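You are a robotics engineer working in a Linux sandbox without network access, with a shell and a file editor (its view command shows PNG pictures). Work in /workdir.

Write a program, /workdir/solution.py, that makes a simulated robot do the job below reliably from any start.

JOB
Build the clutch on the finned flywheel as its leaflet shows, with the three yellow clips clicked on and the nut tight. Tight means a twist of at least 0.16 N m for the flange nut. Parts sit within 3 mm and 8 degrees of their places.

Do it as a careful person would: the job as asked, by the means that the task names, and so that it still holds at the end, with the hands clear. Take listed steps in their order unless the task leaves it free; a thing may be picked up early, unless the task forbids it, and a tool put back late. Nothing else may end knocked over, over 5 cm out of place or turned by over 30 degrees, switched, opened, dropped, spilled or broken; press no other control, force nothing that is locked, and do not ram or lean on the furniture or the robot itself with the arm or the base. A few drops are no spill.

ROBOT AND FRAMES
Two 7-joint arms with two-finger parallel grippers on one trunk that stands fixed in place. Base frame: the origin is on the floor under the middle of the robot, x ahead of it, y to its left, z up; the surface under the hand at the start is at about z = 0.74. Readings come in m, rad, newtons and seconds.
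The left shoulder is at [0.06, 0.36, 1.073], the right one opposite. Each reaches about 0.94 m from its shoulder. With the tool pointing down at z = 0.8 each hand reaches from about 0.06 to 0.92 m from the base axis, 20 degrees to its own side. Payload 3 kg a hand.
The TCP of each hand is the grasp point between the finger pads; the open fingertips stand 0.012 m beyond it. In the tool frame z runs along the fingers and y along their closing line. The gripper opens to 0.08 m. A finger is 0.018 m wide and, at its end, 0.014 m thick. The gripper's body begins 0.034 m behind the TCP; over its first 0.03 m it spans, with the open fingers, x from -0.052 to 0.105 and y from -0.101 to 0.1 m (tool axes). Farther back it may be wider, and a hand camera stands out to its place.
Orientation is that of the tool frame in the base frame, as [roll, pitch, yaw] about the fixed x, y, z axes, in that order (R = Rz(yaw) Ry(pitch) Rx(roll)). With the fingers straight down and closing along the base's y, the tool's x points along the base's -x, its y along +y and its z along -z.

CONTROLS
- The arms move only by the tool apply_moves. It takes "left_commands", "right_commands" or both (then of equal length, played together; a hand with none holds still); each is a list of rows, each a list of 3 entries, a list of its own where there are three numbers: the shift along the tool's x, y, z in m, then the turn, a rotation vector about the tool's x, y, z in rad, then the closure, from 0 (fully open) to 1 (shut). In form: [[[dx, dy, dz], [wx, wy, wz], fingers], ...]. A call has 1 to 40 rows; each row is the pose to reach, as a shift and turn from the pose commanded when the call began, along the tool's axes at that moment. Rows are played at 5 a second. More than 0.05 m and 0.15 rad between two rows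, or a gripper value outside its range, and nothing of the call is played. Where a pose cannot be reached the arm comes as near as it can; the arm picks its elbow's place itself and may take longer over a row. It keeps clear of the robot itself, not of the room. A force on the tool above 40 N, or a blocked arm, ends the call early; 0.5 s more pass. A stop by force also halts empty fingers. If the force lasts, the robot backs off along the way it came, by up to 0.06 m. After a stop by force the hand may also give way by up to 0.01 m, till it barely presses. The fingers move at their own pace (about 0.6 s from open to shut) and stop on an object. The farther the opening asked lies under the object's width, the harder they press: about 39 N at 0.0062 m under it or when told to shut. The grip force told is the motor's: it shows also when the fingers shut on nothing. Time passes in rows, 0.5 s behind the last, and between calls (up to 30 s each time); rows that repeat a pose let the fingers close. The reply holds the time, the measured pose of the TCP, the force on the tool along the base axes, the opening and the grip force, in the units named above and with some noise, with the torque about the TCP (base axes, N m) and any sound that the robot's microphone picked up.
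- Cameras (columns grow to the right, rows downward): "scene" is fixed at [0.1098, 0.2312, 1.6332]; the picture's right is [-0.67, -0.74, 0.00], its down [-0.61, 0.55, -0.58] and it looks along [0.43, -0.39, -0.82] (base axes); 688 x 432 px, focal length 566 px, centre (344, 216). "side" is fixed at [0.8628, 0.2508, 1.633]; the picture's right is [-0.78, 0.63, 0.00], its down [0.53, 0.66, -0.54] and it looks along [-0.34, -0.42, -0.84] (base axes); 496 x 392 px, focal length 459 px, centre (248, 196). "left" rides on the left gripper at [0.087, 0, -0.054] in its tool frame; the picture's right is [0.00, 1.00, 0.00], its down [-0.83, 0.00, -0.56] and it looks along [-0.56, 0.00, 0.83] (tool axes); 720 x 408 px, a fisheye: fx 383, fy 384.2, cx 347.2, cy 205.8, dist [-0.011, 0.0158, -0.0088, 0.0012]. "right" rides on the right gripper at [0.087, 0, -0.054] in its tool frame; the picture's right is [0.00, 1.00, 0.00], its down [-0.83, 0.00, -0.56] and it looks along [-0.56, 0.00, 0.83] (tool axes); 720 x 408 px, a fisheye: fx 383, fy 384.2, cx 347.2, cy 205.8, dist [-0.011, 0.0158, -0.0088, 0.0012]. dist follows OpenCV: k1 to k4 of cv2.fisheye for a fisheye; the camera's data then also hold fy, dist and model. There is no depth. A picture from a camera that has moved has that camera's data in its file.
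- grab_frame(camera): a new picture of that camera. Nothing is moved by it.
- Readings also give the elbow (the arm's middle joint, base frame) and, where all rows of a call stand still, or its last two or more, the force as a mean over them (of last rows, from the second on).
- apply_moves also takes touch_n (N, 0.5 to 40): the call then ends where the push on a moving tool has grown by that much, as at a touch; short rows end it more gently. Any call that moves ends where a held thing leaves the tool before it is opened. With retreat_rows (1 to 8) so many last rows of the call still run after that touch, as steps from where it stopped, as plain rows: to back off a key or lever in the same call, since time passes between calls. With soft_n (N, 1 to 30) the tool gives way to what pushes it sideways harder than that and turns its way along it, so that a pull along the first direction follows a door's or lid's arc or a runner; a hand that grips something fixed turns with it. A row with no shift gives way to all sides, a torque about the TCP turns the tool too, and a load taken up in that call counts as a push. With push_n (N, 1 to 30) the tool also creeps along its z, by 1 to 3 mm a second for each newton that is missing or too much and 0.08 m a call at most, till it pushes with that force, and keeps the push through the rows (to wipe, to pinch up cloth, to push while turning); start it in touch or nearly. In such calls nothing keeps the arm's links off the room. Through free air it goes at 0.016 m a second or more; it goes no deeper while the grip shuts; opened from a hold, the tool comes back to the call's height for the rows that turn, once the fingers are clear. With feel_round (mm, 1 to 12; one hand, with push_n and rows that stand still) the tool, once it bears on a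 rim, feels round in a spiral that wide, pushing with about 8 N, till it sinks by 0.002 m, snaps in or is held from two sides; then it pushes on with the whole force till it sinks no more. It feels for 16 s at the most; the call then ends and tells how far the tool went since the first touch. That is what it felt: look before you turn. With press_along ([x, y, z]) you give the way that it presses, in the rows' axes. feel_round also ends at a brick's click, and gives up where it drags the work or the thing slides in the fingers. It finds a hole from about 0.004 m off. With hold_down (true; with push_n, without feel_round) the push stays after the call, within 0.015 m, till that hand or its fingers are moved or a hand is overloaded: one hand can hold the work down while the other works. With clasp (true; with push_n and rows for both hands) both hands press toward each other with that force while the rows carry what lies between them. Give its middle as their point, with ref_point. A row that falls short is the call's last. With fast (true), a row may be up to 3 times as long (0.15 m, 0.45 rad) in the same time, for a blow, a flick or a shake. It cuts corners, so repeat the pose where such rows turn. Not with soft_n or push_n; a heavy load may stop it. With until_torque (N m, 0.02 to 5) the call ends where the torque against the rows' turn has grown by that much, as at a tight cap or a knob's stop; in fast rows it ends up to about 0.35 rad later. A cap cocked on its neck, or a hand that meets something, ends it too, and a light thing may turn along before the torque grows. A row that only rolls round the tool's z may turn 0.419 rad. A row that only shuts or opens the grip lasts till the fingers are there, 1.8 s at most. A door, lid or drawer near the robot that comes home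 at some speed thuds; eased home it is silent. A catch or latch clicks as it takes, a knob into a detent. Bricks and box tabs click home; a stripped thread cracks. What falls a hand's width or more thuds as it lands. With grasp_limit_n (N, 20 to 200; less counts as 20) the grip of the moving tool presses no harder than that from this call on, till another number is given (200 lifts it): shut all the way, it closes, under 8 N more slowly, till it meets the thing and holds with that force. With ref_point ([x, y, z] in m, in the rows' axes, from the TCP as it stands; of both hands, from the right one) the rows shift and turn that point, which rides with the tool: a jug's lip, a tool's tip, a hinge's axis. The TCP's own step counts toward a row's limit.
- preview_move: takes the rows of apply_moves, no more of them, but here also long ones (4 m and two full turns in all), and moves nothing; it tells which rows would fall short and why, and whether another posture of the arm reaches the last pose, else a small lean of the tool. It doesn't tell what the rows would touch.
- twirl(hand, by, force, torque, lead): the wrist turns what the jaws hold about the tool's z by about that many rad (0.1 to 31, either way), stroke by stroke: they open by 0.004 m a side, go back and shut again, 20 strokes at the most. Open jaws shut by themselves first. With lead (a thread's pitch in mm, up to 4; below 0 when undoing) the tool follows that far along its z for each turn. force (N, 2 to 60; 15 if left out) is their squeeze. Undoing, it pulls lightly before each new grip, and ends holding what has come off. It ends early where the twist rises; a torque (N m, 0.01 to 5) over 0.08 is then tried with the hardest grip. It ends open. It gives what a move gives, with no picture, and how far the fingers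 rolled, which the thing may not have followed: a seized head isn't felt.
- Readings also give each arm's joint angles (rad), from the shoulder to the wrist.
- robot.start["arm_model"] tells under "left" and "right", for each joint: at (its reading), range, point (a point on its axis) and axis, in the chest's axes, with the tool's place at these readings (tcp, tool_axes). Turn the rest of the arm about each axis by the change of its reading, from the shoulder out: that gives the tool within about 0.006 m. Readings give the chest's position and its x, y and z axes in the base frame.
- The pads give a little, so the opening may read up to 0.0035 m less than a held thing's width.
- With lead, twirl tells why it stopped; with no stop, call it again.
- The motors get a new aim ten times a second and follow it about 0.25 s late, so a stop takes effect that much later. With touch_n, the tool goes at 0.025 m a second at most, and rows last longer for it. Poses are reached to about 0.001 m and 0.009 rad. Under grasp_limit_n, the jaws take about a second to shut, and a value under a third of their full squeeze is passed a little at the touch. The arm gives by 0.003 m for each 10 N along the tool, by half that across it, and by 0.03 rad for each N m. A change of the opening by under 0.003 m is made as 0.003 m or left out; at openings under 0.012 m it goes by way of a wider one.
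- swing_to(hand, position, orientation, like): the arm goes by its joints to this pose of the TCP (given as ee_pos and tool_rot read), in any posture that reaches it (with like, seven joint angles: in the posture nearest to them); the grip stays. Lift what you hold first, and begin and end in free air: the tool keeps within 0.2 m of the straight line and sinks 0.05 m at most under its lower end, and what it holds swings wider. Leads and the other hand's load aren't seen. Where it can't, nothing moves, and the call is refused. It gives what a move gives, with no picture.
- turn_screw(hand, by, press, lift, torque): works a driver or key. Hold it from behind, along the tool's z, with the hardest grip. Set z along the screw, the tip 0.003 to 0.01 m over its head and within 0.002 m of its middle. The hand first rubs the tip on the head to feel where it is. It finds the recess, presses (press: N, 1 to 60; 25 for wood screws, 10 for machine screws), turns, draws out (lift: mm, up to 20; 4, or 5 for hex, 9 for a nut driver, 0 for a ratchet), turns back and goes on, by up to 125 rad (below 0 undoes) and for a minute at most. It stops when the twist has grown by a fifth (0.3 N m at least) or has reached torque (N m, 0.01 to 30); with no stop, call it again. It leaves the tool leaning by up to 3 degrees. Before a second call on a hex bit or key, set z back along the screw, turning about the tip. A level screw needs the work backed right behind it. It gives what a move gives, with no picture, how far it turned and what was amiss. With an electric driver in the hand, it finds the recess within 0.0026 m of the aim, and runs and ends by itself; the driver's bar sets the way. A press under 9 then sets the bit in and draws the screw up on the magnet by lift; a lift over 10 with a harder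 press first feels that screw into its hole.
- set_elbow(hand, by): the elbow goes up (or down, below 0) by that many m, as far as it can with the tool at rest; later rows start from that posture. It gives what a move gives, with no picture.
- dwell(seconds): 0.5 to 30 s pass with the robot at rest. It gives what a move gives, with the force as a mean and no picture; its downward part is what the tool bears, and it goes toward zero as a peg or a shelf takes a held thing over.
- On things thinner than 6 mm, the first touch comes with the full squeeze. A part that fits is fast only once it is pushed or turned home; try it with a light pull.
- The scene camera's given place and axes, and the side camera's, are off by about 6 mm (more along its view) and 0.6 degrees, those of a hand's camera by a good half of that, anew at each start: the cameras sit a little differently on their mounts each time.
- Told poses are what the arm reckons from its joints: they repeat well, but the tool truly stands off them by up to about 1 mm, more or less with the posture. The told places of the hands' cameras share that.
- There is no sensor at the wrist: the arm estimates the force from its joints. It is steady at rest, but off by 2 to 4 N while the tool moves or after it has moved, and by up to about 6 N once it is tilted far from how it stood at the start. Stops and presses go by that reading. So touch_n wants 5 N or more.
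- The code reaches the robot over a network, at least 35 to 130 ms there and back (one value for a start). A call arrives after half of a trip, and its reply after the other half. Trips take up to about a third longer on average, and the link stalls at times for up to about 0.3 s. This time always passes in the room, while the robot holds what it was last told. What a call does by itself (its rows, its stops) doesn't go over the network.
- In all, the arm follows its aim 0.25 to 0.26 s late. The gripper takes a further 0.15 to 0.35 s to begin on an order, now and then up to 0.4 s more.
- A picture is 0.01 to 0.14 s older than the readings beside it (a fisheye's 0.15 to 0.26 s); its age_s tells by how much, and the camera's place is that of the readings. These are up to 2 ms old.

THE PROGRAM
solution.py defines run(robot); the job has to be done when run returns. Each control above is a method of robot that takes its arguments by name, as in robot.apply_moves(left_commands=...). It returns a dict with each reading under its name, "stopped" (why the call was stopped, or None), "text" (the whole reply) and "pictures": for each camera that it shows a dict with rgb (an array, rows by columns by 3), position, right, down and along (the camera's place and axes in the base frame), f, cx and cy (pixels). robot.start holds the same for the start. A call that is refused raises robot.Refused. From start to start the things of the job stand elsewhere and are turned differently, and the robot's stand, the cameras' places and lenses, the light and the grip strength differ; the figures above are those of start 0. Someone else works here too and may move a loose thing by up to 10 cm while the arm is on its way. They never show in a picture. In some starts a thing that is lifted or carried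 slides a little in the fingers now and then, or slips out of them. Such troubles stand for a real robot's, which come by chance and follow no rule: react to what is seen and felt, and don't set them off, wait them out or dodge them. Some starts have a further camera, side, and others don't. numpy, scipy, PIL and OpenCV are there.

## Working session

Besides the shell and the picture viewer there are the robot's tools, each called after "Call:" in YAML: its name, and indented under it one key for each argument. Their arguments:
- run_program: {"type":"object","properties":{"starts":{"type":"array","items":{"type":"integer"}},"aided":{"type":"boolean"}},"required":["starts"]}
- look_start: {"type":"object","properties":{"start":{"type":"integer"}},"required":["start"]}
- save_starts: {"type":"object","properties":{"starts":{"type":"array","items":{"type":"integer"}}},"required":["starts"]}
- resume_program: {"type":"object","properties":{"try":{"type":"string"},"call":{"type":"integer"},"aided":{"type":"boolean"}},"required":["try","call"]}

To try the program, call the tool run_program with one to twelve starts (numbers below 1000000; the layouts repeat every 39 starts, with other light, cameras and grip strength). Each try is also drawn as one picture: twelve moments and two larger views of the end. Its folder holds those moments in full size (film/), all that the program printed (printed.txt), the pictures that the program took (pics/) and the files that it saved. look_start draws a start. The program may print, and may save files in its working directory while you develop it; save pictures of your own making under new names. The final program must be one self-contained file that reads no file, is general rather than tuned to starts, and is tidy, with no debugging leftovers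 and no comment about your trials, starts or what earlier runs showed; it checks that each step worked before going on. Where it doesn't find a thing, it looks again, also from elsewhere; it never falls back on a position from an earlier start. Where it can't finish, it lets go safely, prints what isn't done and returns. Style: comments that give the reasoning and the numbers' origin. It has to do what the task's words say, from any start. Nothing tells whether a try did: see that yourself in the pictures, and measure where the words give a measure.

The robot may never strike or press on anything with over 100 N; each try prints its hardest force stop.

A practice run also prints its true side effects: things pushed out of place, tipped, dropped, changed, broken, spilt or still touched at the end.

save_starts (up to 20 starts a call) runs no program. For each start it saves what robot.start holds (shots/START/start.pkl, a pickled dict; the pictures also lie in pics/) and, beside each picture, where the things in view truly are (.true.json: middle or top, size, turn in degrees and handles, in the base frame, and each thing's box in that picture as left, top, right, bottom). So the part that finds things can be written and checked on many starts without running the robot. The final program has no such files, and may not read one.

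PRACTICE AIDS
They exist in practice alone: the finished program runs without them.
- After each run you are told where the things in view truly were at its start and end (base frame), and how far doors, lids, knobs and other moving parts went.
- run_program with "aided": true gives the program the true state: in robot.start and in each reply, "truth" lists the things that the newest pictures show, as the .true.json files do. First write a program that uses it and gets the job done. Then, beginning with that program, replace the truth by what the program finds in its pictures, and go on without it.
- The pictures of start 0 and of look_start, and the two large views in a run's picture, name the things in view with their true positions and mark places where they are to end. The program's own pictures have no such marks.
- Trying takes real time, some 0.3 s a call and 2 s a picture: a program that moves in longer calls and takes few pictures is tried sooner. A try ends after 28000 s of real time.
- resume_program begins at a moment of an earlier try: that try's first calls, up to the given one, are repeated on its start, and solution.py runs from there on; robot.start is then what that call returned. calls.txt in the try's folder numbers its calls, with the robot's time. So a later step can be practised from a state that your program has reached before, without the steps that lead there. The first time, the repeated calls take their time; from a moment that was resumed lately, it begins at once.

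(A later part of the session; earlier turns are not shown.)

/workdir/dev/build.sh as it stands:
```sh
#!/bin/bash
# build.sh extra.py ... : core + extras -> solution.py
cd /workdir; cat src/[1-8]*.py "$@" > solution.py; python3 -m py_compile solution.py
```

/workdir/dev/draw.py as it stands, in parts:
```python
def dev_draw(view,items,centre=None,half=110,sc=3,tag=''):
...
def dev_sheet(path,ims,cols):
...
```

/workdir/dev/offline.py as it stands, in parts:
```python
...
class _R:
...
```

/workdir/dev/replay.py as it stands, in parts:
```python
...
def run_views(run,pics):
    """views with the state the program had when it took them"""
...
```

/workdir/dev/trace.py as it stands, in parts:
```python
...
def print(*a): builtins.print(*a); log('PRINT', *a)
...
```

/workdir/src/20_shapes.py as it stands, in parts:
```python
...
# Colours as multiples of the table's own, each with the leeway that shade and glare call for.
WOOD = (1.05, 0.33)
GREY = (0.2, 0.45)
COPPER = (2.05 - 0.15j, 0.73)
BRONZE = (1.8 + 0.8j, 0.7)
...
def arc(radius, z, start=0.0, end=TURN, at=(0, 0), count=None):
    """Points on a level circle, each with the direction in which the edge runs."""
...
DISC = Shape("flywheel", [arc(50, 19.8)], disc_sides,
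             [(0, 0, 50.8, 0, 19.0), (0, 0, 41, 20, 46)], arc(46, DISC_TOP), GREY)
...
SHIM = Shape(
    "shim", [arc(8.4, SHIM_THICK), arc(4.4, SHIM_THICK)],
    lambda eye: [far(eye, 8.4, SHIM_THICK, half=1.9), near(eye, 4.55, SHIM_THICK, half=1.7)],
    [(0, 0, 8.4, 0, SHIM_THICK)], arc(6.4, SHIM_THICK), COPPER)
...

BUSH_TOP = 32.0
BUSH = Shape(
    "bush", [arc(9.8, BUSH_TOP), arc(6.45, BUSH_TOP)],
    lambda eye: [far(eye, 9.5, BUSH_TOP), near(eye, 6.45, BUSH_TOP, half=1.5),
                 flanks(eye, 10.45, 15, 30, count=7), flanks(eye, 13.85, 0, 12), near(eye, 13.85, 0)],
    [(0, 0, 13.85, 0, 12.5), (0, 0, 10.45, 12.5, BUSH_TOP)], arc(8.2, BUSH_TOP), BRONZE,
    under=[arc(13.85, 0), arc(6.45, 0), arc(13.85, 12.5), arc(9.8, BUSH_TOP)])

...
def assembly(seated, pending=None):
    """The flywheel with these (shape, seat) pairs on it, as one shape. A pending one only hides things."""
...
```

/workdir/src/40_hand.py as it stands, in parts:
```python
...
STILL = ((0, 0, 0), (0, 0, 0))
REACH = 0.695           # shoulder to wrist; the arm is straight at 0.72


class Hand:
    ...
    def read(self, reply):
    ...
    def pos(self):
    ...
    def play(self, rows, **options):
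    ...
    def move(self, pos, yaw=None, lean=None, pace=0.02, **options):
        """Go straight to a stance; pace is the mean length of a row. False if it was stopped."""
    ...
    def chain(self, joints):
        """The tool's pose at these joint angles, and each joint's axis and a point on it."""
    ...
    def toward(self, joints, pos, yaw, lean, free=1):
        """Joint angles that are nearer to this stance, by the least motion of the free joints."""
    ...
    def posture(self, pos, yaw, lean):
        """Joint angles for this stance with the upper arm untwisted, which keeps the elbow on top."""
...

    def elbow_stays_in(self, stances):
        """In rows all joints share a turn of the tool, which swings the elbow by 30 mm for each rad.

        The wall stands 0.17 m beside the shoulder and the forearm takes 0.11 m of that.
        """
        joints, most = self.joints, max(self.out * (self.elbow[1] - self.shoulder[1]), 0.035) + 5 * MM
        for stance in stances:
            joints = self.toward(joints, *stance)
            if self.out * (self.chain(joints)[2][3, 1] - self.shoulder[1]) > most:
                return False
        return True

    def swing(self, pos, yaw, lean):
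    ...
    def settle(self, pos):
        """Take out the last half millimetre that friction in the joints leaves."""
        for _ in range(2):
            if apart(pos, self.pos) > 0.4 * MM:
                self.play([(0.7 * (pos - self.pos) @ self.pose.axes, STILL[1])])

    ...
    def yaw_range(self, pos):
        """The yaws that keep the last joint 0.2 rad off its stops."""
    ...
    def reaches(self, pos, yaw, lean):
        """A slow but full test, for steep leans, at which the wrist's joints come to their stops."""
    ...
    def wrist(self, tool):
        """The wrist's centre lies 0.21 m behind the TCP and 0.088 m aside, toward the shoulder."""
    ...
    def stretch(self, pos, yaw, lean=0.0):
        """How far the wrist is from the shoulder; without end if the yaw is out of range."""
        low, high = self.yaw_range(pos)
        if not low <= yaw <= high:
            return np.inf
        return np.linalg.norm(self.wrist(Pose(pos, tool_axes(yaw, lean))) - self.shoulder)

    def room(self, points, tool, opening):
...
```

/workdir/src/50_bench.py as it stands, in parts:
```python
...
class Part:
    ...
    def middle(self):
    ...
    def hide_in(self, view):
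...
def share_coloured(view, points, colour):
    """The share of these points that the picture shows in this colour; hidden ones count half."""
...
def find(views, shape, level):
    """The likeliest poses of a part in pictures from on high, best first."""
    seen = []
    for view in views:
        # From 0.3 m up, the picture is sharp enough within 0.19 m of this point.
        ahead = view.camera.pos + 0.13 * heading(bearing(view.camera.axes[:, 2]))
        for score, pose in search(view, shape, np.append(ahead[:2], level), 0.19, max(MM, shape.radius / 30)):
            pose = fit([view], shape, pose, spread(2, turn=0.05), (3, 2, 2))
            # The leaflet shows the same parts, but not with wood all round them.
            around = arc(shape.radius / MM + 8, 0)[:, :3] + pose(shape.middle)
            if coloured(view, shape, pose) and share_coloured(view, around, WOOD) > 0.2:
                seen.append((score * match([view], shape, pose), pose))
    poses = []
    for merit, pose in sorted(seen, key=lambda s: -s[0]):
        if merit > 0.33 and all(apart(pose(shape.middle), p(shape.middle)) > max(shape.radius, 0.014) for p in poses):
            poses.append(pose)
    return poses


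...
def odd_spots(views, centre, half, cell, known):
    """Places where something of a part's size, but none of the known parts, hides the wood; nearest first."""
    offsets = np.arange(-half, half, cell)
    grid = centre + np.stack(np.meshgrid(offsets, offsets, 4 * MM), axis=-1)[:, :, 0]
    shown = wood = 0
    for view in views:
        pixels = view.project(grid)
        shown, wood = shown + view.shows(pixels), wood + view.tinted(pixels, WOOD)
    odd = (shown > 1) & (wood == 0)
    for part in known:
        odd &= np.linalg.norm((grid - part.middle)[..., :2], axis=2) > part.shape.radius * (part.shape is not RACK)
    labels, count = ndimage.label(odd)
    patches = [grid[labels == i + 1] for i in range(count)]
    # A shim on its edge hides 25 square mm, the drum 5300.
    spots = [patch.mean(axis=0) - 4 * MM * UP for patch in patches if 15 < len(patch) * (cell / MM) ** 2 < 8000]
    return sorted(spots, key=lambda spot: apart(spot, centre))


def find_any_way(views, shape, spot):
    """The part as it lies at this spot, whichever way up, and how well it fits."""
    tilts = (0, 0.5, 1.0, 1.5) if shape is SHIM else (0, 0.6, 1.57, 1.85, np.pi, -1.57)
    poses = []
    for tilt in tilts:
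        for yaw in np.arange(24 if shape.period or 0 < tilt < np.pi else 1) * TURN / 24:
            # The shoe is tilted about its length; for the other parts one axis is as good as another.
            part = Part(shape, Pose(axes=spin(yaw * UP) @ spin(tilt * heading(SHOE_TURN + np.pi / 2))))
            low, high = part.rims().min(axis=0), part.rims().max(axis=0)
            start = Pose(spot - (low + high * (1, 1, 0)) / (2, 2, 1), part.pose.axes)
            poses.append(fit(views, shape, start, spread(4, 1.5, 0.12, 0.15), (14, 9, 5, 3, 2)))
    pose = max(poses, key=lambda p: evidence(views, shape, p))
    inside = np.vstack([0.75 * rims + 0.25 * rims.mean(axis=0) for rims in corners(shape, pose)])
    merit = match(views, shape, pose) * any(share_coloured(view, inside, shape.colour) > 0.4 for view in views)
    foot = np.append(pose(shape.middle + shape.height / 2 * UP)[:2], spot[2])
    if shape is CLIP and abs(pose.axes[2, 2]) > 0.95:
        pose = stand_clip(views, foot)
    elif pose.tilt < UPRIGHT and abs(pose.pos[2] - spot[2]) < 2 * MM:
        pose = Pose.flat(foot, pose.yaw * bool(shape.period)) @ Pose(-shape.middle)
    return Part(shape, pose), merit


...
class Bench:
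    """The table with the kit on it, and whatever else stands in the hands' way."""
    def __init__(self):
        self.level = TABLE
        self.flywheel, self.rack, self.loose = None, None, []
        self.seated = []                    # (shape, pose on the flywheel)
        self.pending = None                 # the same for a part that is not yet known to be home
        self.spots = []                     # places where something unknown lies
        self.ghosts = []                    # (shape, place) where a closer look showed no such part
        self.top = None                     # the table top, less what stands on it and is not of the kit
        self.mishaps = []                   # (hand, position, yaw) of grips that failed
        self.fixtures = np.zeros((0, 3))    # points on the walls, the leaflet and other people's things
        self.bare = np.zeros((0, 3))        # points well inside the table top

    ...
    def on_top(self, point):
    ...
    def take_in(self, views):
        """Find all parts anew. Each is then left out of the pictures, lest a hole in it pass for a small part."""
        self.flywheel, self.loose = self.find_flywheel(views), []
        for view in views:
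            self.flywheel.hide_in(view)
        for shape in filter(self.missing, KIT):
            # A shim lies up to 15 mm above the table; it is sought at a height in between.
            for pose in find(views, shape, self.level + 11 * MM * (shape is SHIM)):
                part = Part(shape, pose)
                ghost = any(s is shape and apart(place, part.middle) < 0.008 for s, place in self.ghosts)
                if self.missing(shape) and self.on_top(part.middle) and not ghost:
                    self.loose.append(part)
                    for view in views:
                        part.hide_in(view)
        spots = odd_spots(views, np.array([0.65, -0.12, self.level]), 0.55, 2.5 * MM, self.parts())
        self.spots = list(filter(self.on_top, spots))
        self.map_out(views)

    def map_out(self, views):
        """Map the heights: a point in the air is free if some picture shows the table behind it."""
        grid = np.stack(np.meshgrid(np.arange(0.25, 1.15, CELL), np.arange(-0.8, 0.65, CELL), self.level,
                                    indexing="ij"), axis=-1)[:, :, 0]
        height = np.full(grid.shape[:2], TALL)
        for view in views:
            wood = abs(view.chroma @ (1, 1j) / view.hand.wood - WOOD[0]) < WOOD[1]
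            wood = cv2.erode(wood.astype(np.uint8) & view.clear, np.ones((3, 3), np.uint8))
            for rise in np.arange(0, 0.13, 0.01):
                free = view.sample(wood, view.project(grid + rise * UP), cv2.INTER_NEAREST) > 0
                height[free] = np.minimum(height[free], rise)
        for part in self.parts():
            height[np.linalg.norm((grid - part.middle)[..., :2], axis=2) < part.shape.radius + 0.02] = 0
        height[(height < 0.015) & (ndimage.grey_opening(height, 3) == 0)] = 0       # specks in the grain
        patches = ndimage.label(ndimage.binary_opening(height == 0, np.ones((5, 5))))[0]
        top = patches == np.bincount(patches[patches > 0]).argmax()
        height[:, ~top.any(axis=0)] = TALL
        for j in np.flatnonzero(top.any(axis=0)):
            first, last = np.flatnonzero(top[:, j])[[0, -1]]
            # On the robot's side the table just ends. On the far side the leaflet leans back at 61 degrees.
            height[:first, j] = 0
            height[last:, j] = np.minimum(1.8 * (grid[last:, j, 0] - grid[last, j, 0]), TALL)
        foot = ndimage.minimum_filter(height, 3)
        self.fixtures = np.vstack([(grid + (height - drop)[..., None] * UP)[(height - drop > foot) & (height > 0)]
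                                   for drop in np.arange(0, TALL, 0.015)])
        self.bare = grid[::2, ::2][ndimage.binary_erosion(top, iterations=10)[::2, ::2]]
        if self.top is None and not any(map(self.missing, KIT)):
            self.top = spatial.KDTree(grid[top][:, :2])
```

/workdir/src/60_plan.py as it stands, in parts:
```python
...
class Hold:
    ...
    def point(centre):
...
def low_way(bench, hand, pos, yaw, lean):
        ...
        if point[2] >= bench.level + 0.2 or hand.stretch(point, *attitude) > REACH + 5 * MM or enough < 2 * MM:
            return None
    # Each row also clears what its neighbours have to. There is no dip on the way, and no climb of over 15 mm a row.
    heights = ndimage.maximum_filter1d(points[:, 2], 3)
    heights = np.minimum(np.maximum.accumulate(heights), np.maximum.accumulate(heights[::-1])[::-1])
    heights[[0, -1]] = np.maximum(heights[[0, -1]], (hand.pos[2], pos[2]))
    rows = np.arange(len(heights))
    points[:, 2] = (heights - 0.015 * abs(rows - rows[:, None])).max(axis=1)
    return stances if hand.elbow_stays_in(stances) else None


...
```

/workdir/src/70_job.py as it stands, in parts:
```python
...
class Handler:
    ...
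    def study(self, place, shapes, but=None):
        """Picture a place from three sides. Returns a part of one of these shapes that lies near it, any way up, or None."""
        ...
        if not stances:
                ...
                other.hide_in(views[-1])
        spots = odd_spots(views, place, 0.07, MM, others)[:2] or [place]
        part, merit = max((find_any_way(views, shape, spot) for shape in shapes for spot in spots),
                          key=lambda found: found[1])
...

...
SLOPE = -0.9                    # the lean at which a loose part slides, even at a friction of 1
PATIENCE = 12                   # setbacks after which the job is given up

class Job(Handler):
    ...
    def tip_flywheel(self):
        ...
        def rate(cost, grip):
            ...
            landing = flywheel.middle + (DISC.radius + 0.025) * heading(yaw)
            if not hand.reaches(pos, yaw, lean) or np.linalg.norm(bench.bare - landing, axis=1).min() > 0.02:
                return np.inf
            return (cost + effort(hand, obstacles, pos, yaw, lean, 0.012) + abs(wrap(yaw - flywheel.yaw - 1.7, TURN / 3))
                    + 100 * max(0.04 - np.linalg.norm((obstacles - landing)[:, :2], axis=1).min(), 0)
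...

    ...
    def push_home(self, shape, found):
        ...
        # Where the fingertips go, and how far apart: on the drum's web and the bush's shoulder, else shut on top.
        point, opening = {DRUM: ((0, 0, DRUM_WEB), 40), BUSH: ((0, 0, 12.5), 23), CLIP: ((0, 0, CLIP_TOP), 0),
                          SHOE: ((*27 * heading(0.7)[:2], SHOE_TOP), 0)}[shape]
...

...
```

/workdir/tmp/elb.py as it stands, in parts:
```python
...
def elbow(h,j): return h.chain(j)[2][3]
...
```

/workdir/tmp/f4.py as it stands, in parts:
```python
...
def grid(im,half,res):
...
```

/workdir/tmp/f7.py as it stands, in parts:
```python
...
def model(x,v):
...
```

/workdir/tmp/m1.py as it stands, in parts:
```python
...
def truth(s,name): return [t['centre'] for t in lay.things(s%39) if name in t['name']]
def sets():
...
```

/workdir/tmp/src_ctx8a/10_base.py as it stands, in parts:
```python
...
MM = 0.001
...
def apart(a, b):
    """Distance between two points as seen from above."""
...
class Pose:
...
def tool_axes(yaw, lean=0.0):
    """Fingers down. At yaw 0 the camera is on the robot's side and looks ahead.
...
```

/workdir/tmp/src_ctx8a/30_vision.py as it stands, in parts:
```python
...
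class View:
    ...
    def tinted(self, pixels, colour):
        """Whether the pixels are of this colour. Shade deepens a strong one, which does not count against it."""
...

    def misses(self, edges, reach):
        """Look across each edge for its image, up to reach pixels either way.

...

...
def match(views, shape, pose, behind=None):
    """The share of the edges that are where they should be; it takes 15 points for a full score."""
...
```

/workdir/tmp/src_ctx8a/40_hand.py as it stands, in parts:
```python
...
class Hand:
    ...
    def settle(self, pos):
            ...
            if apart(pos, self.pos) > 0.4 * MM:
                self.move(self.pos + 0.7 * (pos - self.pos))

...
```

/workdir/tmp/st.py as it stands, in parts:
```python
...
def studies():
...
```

```bash
cd /workdir && cp -r src tmp/src_ctx9a && python3 - <<'E'
import re
def sub(f,a,b):
    s=open(f).read(); assert s.count(a)==1,(f,a,s.count(a)); open(f,'w').write(s.replace(a,b))
sub('src/20_shapes.py','WOOD = (1.05, 0.33)\n','WOOD = (1.05, 0.33)\nSHADED_WOOD = (1.48 + 0.15j, 0.27)\n')
sub('src/30_vision.py','''    def misses(self, edges, reach):''','''    def wooden(self, pixels):
        return self.tinted(pixels, WOOD) | self.tinted(pixels, SHADED_WOOD)

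    def misses(self, edges, reach):''')
f='src/50_bench.py'
sub(f,'''        # From 0.3 m up, the picture is sharp enough within 0.19 m of this point.''','''        # From 0.3 m up, the picture is sharp enough within 0.24 m of this point.''')
sub(f,'''level), 0.19, max(MM, shape.radius / 30)):''','''level), 0.24, max(MM, shape.radius / 30), 10):''')
sub(f,'''    poses = []
    for merit, pose in sorted(seen, key=lambda s: -s[0]):
        if merit > 0.33 and all(''','''    # A part scores 0.65 or more, a shim or the hub of a laden flywheel 0.45; things that only look like one, less.
    poses, least = [], 0.38 if shape in (SHIM, DISC) else 0.53
    for merit, pose in sorted(seen, key=lambda s: -s[0]):
        if merit > least and all(''')
sub(f,'wood + view.tinted(pixels, WOOD)','wood + view.wooden(pixels)')
sub(f,'''    merit = match(views, shape, pose) * any(share_coloured(view, inside, shape.colour) > 0.4 for view in views)
''','''    # Wood in deep shade comes close to bronze.
    merit = match(views, shape, pose) * any(share_coloured(view, inside, shape.colour) > 0.4
                                            > share_coloured(view, inside, SHADED_WOOD) for view in views)
''')
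sub(f,'''        self.spots = []                     # places where something unknown lies
''','''        self.spots = []                     # places where something unknown has come to lie
        self.first_spots = []               # those where something lay when the kit was still complete
''')
sub(f,'''        self.spots = list(filter(self.on_top, spots))
''','''        self.spots = [spot for spot in spots if self.on_top(spot) and all(apart(spot, s) > 0.012 for s in self.first_spots)]
''')
sub(f,'''            self.top = spatial.KDTree(grid[top][:, :2])''','''            self.top, self.first_spots = spatial.KDTree(grid[top][:, :2]), self.spots''')
f='src/40_hand.py'
sub(f,'''                self.play([(0.7 * (pos - self.pos) @ self.pose.axes, STILL[1])])''','''                self.move(self.pos + 0.7 * (pos - self.pos))''')
sub(f,'''    def elbow_stays_in(self, stances):''','''    def elbow_stays_in(self, joints, stances):''')
sub(f,'''        joints, most = self.joints, max(self.out * (self.elbow[1] - self.shoulder[1]), 0.035) + 5 * MM
        for stance in stances:
            joints = self.toward(joints, *stance)
            if self.out * (self.chain(joints)[2][3, 1] - self.shoulder[1]) > most:
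                return False
        return True
''','''        def outward(joints):
            return self.out * (self.chain(joints)[2][3, 1] - self.shoulder[1])

        most = max(outward(joints), 0.035) + 5 * MM
        return all(outward(joints := self.toward(joints, *stance)) < most for stance in stances)
''')
sub(f,'''        """How far the wrist is from the shoulder; without end if the yaw is out of range."""
        low, high = self.yaw_range(pos)
        if not low <= yaw <= high:
            return np.inf
        return np.linalg.norm(self.wrist(Pose(pos, tool_axes(yaw, lean))) - self.shoulder)
''','''        """How far the wrist is from the shoulder; without end if the yaw is out of range or the elbow would fold up."""
        (low, high), wrist = self.yaw_range(pos), self.wrist(Pose(pos, tool_axes(yaw, lean)))
        if not low <= yaw <= high or apart(wrist, self.shoulder) < FOLDED:
            return np.inf
        return np.linalg.norm(wrist - self.shoulder)
''')
sub(f,'''REACH = 0.695           # shoulder to wrist; the arm is straight at 0.72
''','''REACH = 0.695           # shoulder to wrist; the arm is straight at 0.72
FOLDED = 0.21           # and its elbow comes to its stop at 0.2
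''')
sub('src/60_plan.py','hand.elbow_stays_in(stances)','hand.elbow_stays_in(hand.joints, stances)')
f='src/70_job.py'
sub(f,'''        spots = odd_spots(views, place, 0.07, MM, others)[:2] or [place]''','''        spots = odd_spots(views, place, 0.07, MM, others)[:2]
        spots += [place] * all(apart(place, spot) > 4 * MM for spot in spots)''')
sub(f,'''            if not hand.reaches(pos, yaw, lean) or np.linalg.norm(bench.bare - landing, axis=1).min() > 0.02:
                return np.inf
''','''            way = [stance(grip, lean) for lean in np.linspace(0, SLOPE, 11)]
            if (np.linalg.norm(bench.bare - landing, axis=1).min() > 0.02 or not hand.reaches(pos, yaw, lean)
                    or not hand.elbow_stays_in(hand.posture(*way[0]), way)):
                return np.inf
''')
E
cat > tmp/m4.py <<'E'
exec(open('/workdir/dev/offline.py').read())
sys.path.insert(0,'tmp'); import st
j=Job(_R()); h=j.hands[1]; print(h.model['range'][3])
q=h.joints.copy(); q[3]=h.model['range'][3][1]; t,a,p=h.chain(q); print('folded',np.linalg.norm(h.wrist(t)-h.shoulder), np.linalg.norm(p[5]-h.shoulder))
for s in st.studies():
    if s['run']=='040_start98' and s['pics'] and s['pics'][0] in (136,178,139,142,447,529,220):
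        vs=run_views('runs/'+s['run'],s['pics']); v=vs[0]; others=[Part(assembly(v.seated),v.fw)]+[p for p in v.loose]
        for w in vs:
            for o in others: o.hide_in(w)
        place=np.r_[s['place'],v.d['level']]
        spots=odd_spots(vs,place,0.07,MM,others)[:2]; spots+=[place]*all(apart(place,x)>4*MM for x in spots)
        for sp in spots:
            p,m=find_any_way(vs,BUSH,sp); print(s['pics'],sp[:2].round(3),p.pose.pos.round(3),p.pose.axes[:,2].round(2),'%.2f'%m)
        if s['pics'][0]==136: dev_sheet('tmp/v.png',[dev_draw(w,[(BUSH,p.pose)],p.pose.pos,60,4) for w in vs],3)
E
python3 tmp/m4.py
```

```text
[0.1047 3.0369]
folded 0.21455889878601808 0.2125975347618306
[136, 137, 138] [0.622 0.033] [0.626 0.049 0.754] [-0.37 -0.93 -0.04] 0.77
[139, 140, 141] [0.68  0.321] [0.68  0.32  0.769] [ 0.01  0.03 -1.  ] 0.00
[139, 140, 141] [0.748 0.32 ] [0.738 0.319 0.746] [ 0.91 -0.34  0.24] 0.27
[142] [ 0.888 -0.345] [ 0.881 -0.33   0.758] [ 0.01 -0.99 -0.1 ] 0.00
[178, 179, 180] [0.622 0.033] [0.626 0.049 0.754] [-0.37 -0.93 -0.05] 0.65
[178, 179, 180] [0.619 0.037] [0.626 0.049 0.753] [-0.4  -0.92  0.02] 0.66
[220, 221, 222] [0.622 0.033] [0.626 0.049 0.754] [-0.37 -0.93 -0.05] 0.68
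[220, 221, 222] [0.619 0.037] [0.626 0.049 0.754] [-0.37 -0.93 -0.04] 0.69
[447] [ 0.416 -0.51 ] [ 0.416 -0.497  0.769] [-0.    0.59 -0.8 ] 0.00
[529] [ 0.328 -0.504] [ 0.327 -0.495  0.77 ] [-0.    0.58 -0.81] 0.00
```

View /workdir/tmp/v.png

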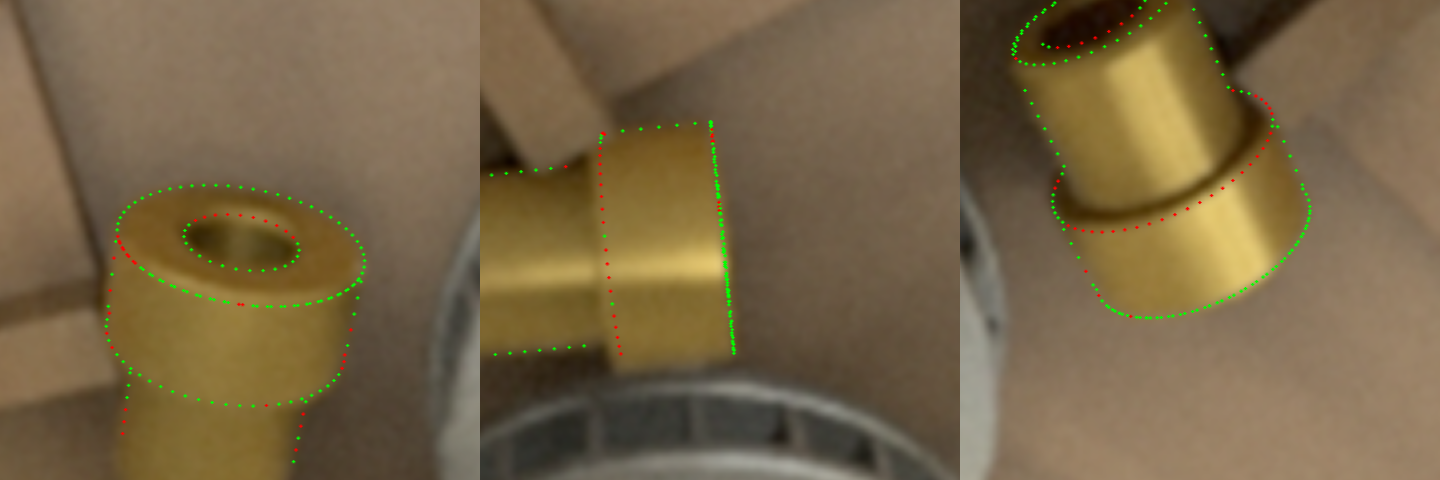

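```bash
cd /workdir && python3 - <<'E'
def sub(f,a,b,n=1):
    s=open(f).read(); assert s.count(a)==n,(f,a,s.count(a)); open(f,'w').write(s.replace(a,b))
f='src/20_shapes.py'
sub(f,'BUSH_TOP = 32.0','BUSH_FLANGE, BUSH_TOP = 13.8, 32.0')
sub(f,'[(0, 0, 13.85, 0, 12.5), (0, 0, 10.45, 12.5, BUSH_TOP)]','[(0, 0, 13.85, 0, BUSH_FLANGE), (0, 0, 10.45, BUSH_FLANGE, BUSH_TOP)]')
sub(f,'arc(13.85, 12.5)','arc(13.85, BUSH_FLANGE)')
sub('src/70_job.py','BUSH: ((0, 0, 12.5), 23)','BUSH: ((0, 0, BUSH_FLANGE), 23)')
f='src/40_hand.py'
sub(f,'FOLDED = 0.21           # and its elbow comes to its stop at 0.2','FOLDED = 0.225          # and its elbow comes to its stop at 0.215')
sub(f,'''        (low, high), wrist = self.yaw_range(pos), self.wrist(Pose(pos, tool_axes(yaw, lean)))
        if not low <= yaw <= high or apart(wrist, self.shoulder) < FOLDED:
            return np.inf
        return np.linalg.norm(wrist - self.shoulder)
''','''        (low, high), arm = self.yaw_range(pos), self.wrist(Pose(pos, tool_axes(yaw, lean))) - self.shoulder
        # A wrist that is below the shoulder has to come down past its height.
        if not low <= yaw <= high or np.linalg.norm(arm * (1, 1, arm[2] > 0)) < FOLDED:
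            return np.inf
        return np.linalg.norm(arm)
''')
E
cat > tmp/m5.py <<'E'
exec(open('/workdir/tmp/m1.py').read().split("if __name__")[0])
part=int(sys.argv[1])
for i,(name,views,_) in enumerate(sets()):
    if i%2!=part: continue
    t0=time.process_time(); b=Bench(); b.take_in(views); s=int(name.split('start')[1])
    bad=[(p.shape.name,p.middle.round(3)) for p in b.loose+[b.flywheel] if min([apart(p.middle,t) for t in truth(s,p.shape.name)] or [9])>0.012]
    print(name,len(b.loose),bad,'%.1fs'%(time.process_time()-t0),[(x[:2]*1000).round().astype(int).tolist() for x in b.spots if x[0]<0.9 and x[1]<0.15])
E
(OMP_NUM_THREADS=1 python3 tmp/m5.py 0 > tmp/o0 & OMP_NUM_THREADS=1 python3 tmp/m5.py 1 > tmp/o1; wait); cat tmp/o0 tmp/o1
```

```text
017_start40 12 [] 11.3s []
017_start48 12 [] 11.7s [[280, -105], [286, -12], [288, 53]]
018_start55 12 [] 11.2s [[697, 0]]
018_start58 12 [] 11.5s []
018_start63 12 [] 10.7s []
018_start68 12 [] 10.1s [[890, -338]]
/033_start39 12 [] 9.6s [[817, -582], [812, -591], [807, -598], [831, -591], [790, -607], [819, -604], [845, -595], [695, -660], [789, -646], [717, -667], [775, -662], [781, -667], [791, -667]]
/033_start46 12 [] 9.3s [[604, 15]]
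/033_start58 12 [] 9.8s []
/039_start84 12 [] 9.3s []
/039_start88 12 [] 10.2s []
/039_start90 12 [] 10.5s []
040_start100 12 [] 10.9s []
/040_start88 12 [] 10.6s []
/040_start95 12 [] 11.0s [[282, -94]]
017_start46 12 [] 11.1s [[604, 15]]
017_start52 12 [] 10.8s [[287, -170], [281, -92]]
018_start57 12 [] 11.0s []
018_start60 12 [] 12.3s [[281, -76]]
018_start66 12 [] 11.2s [[285, -169], [310, 32], [310, 43], [296, 22], [299, 31], [292, 36]]
018_start74 12 [] 10.3s [[297, -216], [303, -236], [312, -409], [306, -403], [305, -415], [310, -422]]
/033_start40 12 [] 9.4s []
/033_start48 12 [] 9.5s [[279, -104], [286, -10], [290, 49]]
/033_start74 12 [] 9.5s [[647, -320], [328, -233], [304, -238], [323, -414]]
/039_start86 12 [] 9.1s []
/039_start89 12 [] 11.2s [[720, -285]]
/039_start92 12 [] 10.6s [[284, -80]]
040_start101 12 [] 10.7s [[281, -93]]
/040_start93 12 [] 10.5s []
/040_start98 12 [] 10.8s []
```

```bash
cd /workdir && sed -i 's/^PATIENCE = 12 /PATIENCE = 12 /' src/70_job.py && echo "PATIENCE = 7" > tmp/pat.py && dev/build.sh dev/trace.py tmp/pat.py
```

```text
(no output)
```

Call:
run_program:
  starts: [88,98,103,104,106,108]

```text
start 88: the program ran to its end; ended at 750 s after 549 calls; force stops 0; side effects: none; picture: runs/041_start88/film.png
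truly, at the start (base frame, m): finned flywheel middle [0.643, -0.252, 0.776], turned -13.0 degrees; copper shim middle [0.595, -0.014, 0.756], turned -90.0 degrees; clutch shoe middle [0.435, -0.32, 0.746], turned -53.0 degrees; copper shim middle [0.6, -0.041, 0.747], turned -73.0 degrees; clutch shoe middle [0.718, -0.053, 0.746], turned 59.0 degrees; copper shim middle [0.59, -0.104, 0.756], turned -90.0 degrees; clutch shoe middle [0.451, 0.008, 0.746], turned 5.0 degrees; bronze bush middle [0.735, -0.354, 0.756], turned 70.0 degrees; clutch drum middle [0.688, -0.435, 0.76], turned 95.0 degrees; pivot clip middle [0.759, -0.453, 0.744], turned -111.0 degrees; pivot clip middle [0.532, -0.207, 0.744], turned 172.0 degrees; pivot clip middle [0.669, -0.56, 0.744], turned -108.0 degrees; flange nut middle [0.604, -0.36, 0.747], turned 65.0 degrees; valve cap middle [0.595, 0.181, 0.751], turned -90.0 degrees; valve cap middle [0.595, 0.253, 0.751], turned -90.0 degrees; inlet strainer middle [0.68, 0.22, 0.766], turned -90.0 degrees
truly, at the end (base frame, m): finned flywheel middle [0.647, -0.249, 0.776], turned -35.0 degrees; copper shim middle [0.662, -0.228, 0.761], turned 162.0 degrees; clutch shoe middle [0.628, -0.261, 0.768], turned 175.0 degrees; copper shim middle [0.658, -0.272, 0.761], turned -43.0 degrees; clutch shoe middle [0.646, -0.226, 0.768], turned 55.0 degrees; copper shim middle [0.622, -0.246, 0.761], turned -95.0 degrees; clutch shoe middle [0.667, -0.259, 0.768], turned -65.0 degrees; bronze bush middle [0.647, -0.249, 0.786], turned 42.0 degrees; clutch drum middle [0.648, -0.249, 0.782], turned 93.0 degrees; pivot clip middle [0.658, -0.272, 0.778], turned 19.0 degrees; pivot clip middle [0.622, -0.247, 0.778], turned 168.0 degrees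; flange nut middle [0.647, -0.249, 0.809], turned 110.0 degrees; valve cap middle [0.595, 0.325, 0.751], turned -90.0 degrees; valve cap middle [0.595, 0.253, 0.751], turned -90.0 degrees; valve cap middle [0.595, 0.181, 0.751], turned -90.0 degrees; sealing ring middle [0.68, 0.315, 0.757], turned -90.0 degrees
Setback 1: the shim has left the fingers.
The clutch is built.

start 98: the program ran to its end; ended at 1325 s after 1021 calls; force stops 0; side effects: none; picture: runs/041_start98/film.png
truly, at the start (base frame, m): finned flywheel middle [0.734, 0.008, 0.776], turned -64.0 degrees; copper shim middle [0.595, 0.086, 0.756], turned -90.0 degrees; clutch shoe middle [0.625, -0.099, 0.746], turned 6.0 degrees; copper shim middle [0.595, 0.04, 0.756], turned -90.0 degrees; clutch shoe middle [0.718, -0.145, 0.746], turned 172.0 degrees; copper shim middle [0.595, -0.006, 0.756], turned -90.0 degrees; clutch shoe middle [0.518, 0.15, 0.746], turned 51.0 degrees; bronze bush middle [0.581, -0.285, 0.756], turned -11.0 degrees; clutch drum middle [0.727, -0.343, 0.76], turned -32.0 degrees; pivot clip middle [0.63, -0.349, 0.744], turned 12.0 degrees; pivot clip middle [0.754, -0.245, 0.744], turned -118.0 degrees; pivot clip middle [0.54, -0.138, 0.744], turned 114.0 degrees; flange nut middle [0.618, -0.217, 0.747], turned -62.0 degrees; valve cap middle [0.595, 0.281, 0.751], turned -90.0 degrees; clutch leaflet middle [0.924, -0.12, 0.873], turned -90.0 degrees; valve cap middle [0.595, 0.353, 0.751], turned -90.0 degrees
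truly, at the end (base frame, m): finned flywheel middle [0.707, 0.011, 0.776], turned -74.0 degrees; copper shim middle [0.701, -0.014, 0.761], turned -32.0 degrees; clutch shoe middle [0.721, 0.029, 0.768], turned 16.0 degrees; copper shim middle [0.732, 0.018, 0.761], turned 84.0 degrees; clutch shoe middle [0.717, -0.01, 0.768], turned -104.0 degrees; copper shim middle [0.689, 0.028, 0.761], turned -110.0 degrees; clutch shoe middle [0.685, 0.013, 0.768], turned 136.0 degrees; bronze bush middle [0.708, 0.011, 0.786], turned -5.0 degrees; clutch drum middle [0.708, 0.011, 0.782], turned -84.0 degrees; pivot clip middle [0.701, -0.014, 0.778], turned 98.0 degrees; pivot clip middle [0.689, 0.029, 0.778], turned -132.0 degrees; pivot clip middle [0.732, 0.018, 0.778], turned 1.0 degrees; flange nut middle [0.707, 0.011, 0.809], turned -7.0 degrees; valve cap middle [0.595, 0.353, 0.751], turned -90.0 degrees; valve cap middle [0.595, 0.425, 0.751], turned -90.0 degrees; valve cap middle [0.595, 0.281, 0.751], turned -90.0 degrees
Setback 1: the shim is not on its seat.
Setback 2: a shim was not to be seen on the table.
Setback 3: the shim is not on its seat.
Setback 4: the drum has left the fingers.
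The clutch is built.

start 103: the program ran to its end; ended at 828 s after 616 calls; force stops 1, the hardest at 46 N; side effects: none; picture: runs/041_start103/film.png
truly, at the start (base frame, m): finned flywheel middle [0.574, -0.29, 0.776], turned 106.0 degrees; copper shim middle [0.645, 0.036, 0.756], turned -90.0 degrees; clutch shoe middle [0.73, 0.037, 0.746], turned -87.0 degrees; copper shim middle [0.645, -0.01, 0.756], turned -90.0 degrees; clutch shoe middle [0.69, -0.155, 0.746], turned -134.0 degrees; copper shim middle [0.645, -0.056, 0.756], turned -90.0 degrees; clutch shoe middle [0.486, -0.106, 0.746], turned 18.0 degrees; bronze bush middle [0.763, -0.276, 0.756], turned -167.0 degrees; clutch drum middle [0.775, -0.425, 0.76], turned 54.0 degrees; pivot clip middle [0.824, -0.295, 0.744], turned -128.0 degrees; pivot clip middle [0.756, -0.105, 0.744], turned 141.0 degrees; pivot clip middle [0.775, -0.158, 0.744], turned -29.0 degrees; flange nut middle [0.654, -0.478, 0.747], turned 116.0 degrees; valve cap middle [0.645, 0.231, 0.751], turned -90.0 degrees; inlet strainer middle [0.73, 0.27, 0.766], turned -90.0 degrees; valve cap middle [0.645, 0.303, 0.751], turned -90.0 degrees
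truly, at the end (base frame, m): finned flywheel middle [0.583, -0.291, 0.776], turned 82.0 degrees; clutch shoe middle [0.564, -0.302, 0.768], turned 173.0 degrees; clutch shoe middle [0.583, -0.269, 0.768], turned 53.0 degrees; clutch shoe middle [0.602, -0.303, 0.768], turned -69.0 degrees; bronze bush middle [0.583, -0.291, 0.786], turned 179.0 degrees; clutch drum middle [0.584, -0.292, 0.782], turned 29.0 degrees; flange nut middle [0.583, -0.291, 0.809], turned -13.0 degrees; valve cap middle [0.645, 0.375, 0.751], turned -90.0 degrees; valve cap middle [0.645, 0.303, 0.751], turned -90.0 degrees; valve cap middle [0.645, 0.231, 0.751], turned -90.0 degrees
Setback 1: the drum has left the fingers.
The clutch is built.

start 104: the program ran to its end; ended at 1518 s after 1157 calls; force stops 0; side effects: none; picture: runs/041_start104/film.png
truly, at the start (base frame, m): finned flywheel middle [0.739, -0.159, 0.776], turned 7.0 degrees; copper shim middle [0.595, 0.086, 0.756], turned -90.0 degrees; clutch shoe middle [0.613, 0.137, 0.746], turned -88.0 degrees; copper shim middle [0.595, 0.04, 0.756], turned -90.0 degrees; clutch shoe middle [0.71, 0.186, 0.746], turned 117.0 degrees; copper shim middle [0.595, -0.006, 0.756], turned -90.0 degrees; clutch shoe middle [0.481, -0.131, 0.746], turned 133.0 degrees; bronze bush middle [0.658, 0.021, 0.756], turned -163.0 degrees; clutch drum middle [0.701, -0.312, 0.76], turned 92.0 degrees; pivot clip middle [0.629, -0.175, 0.744], turned 42.0 degrees; pivot clip middle [0.627, -0.354, 0.744], turned 79.0 degrees; pivot clip middle [0.641, -0.041, 0.744], turned -21.0 degrees; flange nut middle [0.682, -0.402, 0.747], turned -135.0 degrees; valve cap middle [0.595, 0.281, 0.751], turned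 -90.0 degrees; valve cap middle [0.595, 0.353, 0.751], turned -90.0 degrees; inlet strainer middle [0.68, 0.32, 0.766], turned -90.0 degrees
truly, at the end (base frame, m): finned flywheel middle [0.722, -0.16, 0.776], turned 0.0 degrees; clutch shoe middle [0.714, -0.18, 0.768], turned -149.0 degrees; clutch shoe middle [0.745, -0.156, 0.768], turned -29.0 degrees; clutch shoe middle [0.709, -0.141, 0.768], turned 90.0 degrees; bronze bush middle [0.722, -0.159, 0.786], turned -178.0 degrees; clutch drum middle [0.722, -0.159, 0.782], turned 89.0 degrees; pivot clip middle [0.722, -0.134, 0.778], turned -46.0 degrees; pivot clip middle [0.744, -0.172, 0.778], turned -160.0 degrees; flange nut middle [0.722, -0.16, 0.809], turned 62.0 degrees; valve cap middle [0.595, 0.353, 0.751], turned -90.0 degrees; valve cap middle [0.595, 0.425, 0.751], turned -90.0 degrees; valve cap middle [0.595, 0.281, 0.751], turned -90.0 degrees; inlet strainer middle [0.68, 0.32, 0.766], turned -90.0 degrees; sealing ring middle [0.68, 0.415, 0.757], turned -90.0 degrees
Setback 1: the nut is not on its seat.
Setback 2: the right hand did not get where it was sent.
Setback 3: the nut is not on its seat.
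The clutch is built.

start 106: the program ran to its end; ended at 1711 s after 1323 calls; force stops 0; side effects: none; picture: runs/041_start106/film.png
truly, at the start (base frame, m): finned flywheel middle [0.638, -0.116, 0.776], turned 56.0 degrees; copper shim middle [0.645, 0.086, 0.756], turned -90.0 degrees; clutch shoe middle [0.776, -0.131, 0.746], turned -175.0 degrees; copper shim middle [0.645, 0.04, 0.756], turned -90.0 degrees; clutch shoe middle [0.797, 0.043, 0.746], turned 16.0 degrees; copper shim middle [0.645, -0.006, 0.756], turned -90.0 degrees; clutch shoe middle [0.784, -0.24, 0.746], turned -170.0 degrees; bronze bush middle [0.549, -0.379, 0.756], turned -171.0 degrees; clutch drum middle [0.774, -0.361, 0.76], turned -144.0 degrees; pivot clip middle [0.585, -0.331, 0.744], turned -74.0 degrees; pivot clip middle [0.716, -0.008, 0.744], turned -115.0 degrees; pivot clip middle [0.486, -0.306, 0.744], turned -173.0 degrees; flange nut middle [0.823, -0.046, 0.747], turned -3.0 degrees; valve cap middle [0.645, 0.281, 0.751], turned -90.0 degrees; valve cap middle [0.645, 0.353, 0.751], turned -90.0 degrees
truly, at the end (base frame, m): finned flywheel middle [0.573, -0.11, 0.776], turned -14.0 degrees; copper shim middle [0.549, -0.117, 0.761], turned -75.0 degrees; clutch shoe middle [0.565, -0.09, 0.768], turned 76.0 degrees; copper shim middle [0.58, -0.086, 0.761], turned 166.0 degrees; clutch shoe middle [0.596, -0.113, 0.768], turned -44.0 degrees; copper shim middle [0.592, -0.128, 0.761], turned 114.0 degrees; clutch shoe middle [0.56, -0.128, 0.768], turned -163.0 degrees; bronze bush middle [0.574, -0.11, 0.786], turned 148.0 degrees; clutch drum middle [0.574, -0.111, 0.782], turned 164.0 degrees; pivot clip middle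 [0.58, -0.086, 0.778], turned 169.0 degrees; pivot clip middle [0.592, -0.128, 0.778], turned 171.0 degrees; pivot clip middle [0.549, -0.117, 0.778], turned -128.0 degrees; flange nut middle [0.556, -0.031, 0.751], turned 172.0 degrees; valve cap middle [0.645, 0.353, 0.751], turned -90.0 degrees; valve cap middle [0.645, 0.425, 0.751], turned -90.0 degrees; valve cap middle [0.645, 0.281, 0.751], turned -90.0 degrees
Setback 1: the shoe is not where it was.
Setback 2: the nut is not on its seat.
Setback 3: the jaws closed to 21.1 mm on the flywheel.
Setback 4: a nut was not to be seen on the table.
Setback 5: a nut was not to be seen on the table.
Setback 6: the right hand did not get where it was sent.
Setback 7: a nut was not to be seen on the table.
Given up, as a nut was not to be seen on the table. Not done: 1 x nut.

start 108: the program ran to its end; ended at 1153 s after 900 calls; force stops 0; side effects: none; picture: runs/041_start108/film.png
truly, at the start (base frame, m): finned flywheel middle [0.681, -0.138, 0.776], turned 102.0 degrees; copper shim middle [0.595, 0.086, 0.756], turned -90.0 degrees; clutch shoe middle [0.675, 0.044, 0.746], turned -85.0 degrees; copper shim middle [0.595, 0.04, 0.756], turned -90.0 degrees; clutch shoe middle [0.645, 0.181, 0.746], turned -31.0 degrees; copper shim middle [0.595, -0.006, 0.756], turned -90.0 degrees; clutch shoe middle [0.583, -0.101, 0.746], turned -90.0 degrees; bronze bush middle [0.604, -0.265, 0.756], turned -148.0 degrees; clutch drum middle [0.541, -0.377, 0.76], turned 147.0 degrees; pivot clip middle [0.592, -0.208, 0.744], turned 85.0 degrees; pivot clip middle [0.565, -0.048, 0.744], turned -20.0 degrees; pivot clip middle [0.526, -0.14, 0.744], turned -80.0 degrees; flange nut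 middle [0.706, -0.276, 0.747], turned -88.0 degrees; valve cap middle [0.595, 0.281, 0.751], turned -90.0 degrees; valve cap middle [0.595, 0.353, 0.751], turned -90.0 degrees; inlet strainer middle [0.68, 0.32, 0.766], turned -90.0 degrees
truly, at the end (base frame, m): finned flywheel middle [0.683, -0.137, 0.776], turned 102.0 degrees; copper shim middle [0.691, -0.113, 0.761], turned -163.0 degrees; clutch shoe middle [0.669, -0.154, 0.768], turned -167.0 degrees; copper shim middle [0.7, -0.156, 0.761], turned 19.0 degrees; clutch shoe middle [0.706, -0.141, 0.768], turned -48.0 degrees; copper shim middle [0.659, -0.142, 0.761], turned -77.0 degrees; clutch shoe middle [0.676, -0.116, 0.768], turned 73.0 degrees; bronze bush middle [0.684, -0.137, 0.786], turned -145.0 degrees; clutch drum middle [0.684, -0.137, 0.782], turned -115.0 degrees; pivot clip middle [0.658, -0.142, 0.778], turned 34.0 degrees; pivot clip middle [0.7, -0.156, 0.778], turned 66.0 degrees; pivot clip middle [0.691, -0.113, 0.778], turned 176.0 degrees; flange nut middle [0.683, -0.137, 0.817], turned -47.0 degrees; valve cap middle [0.595, 0.353, 0.751], turned -90.0 degrees; valve cap middle [0.595, 0.425, 0.751], turned -90.0 degrees; valve cap middle [0.595, 0.281, 0.751], turned -90.0 degrees
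Setback 1: the clip is not where it was.
Setback 2: the bush has left the fingers.
Setback 3: the nut is not on its seat.
Setback 4: the flywheel is not to be seen.
Setback 5: the flywheel is not to be seen.
Setback 6: the nut is not on its seat.
Setback 7: the right hand did not get where it was sent.
Given up, as the right hand did not get where it was sent. Not done: 1 x nut.
```

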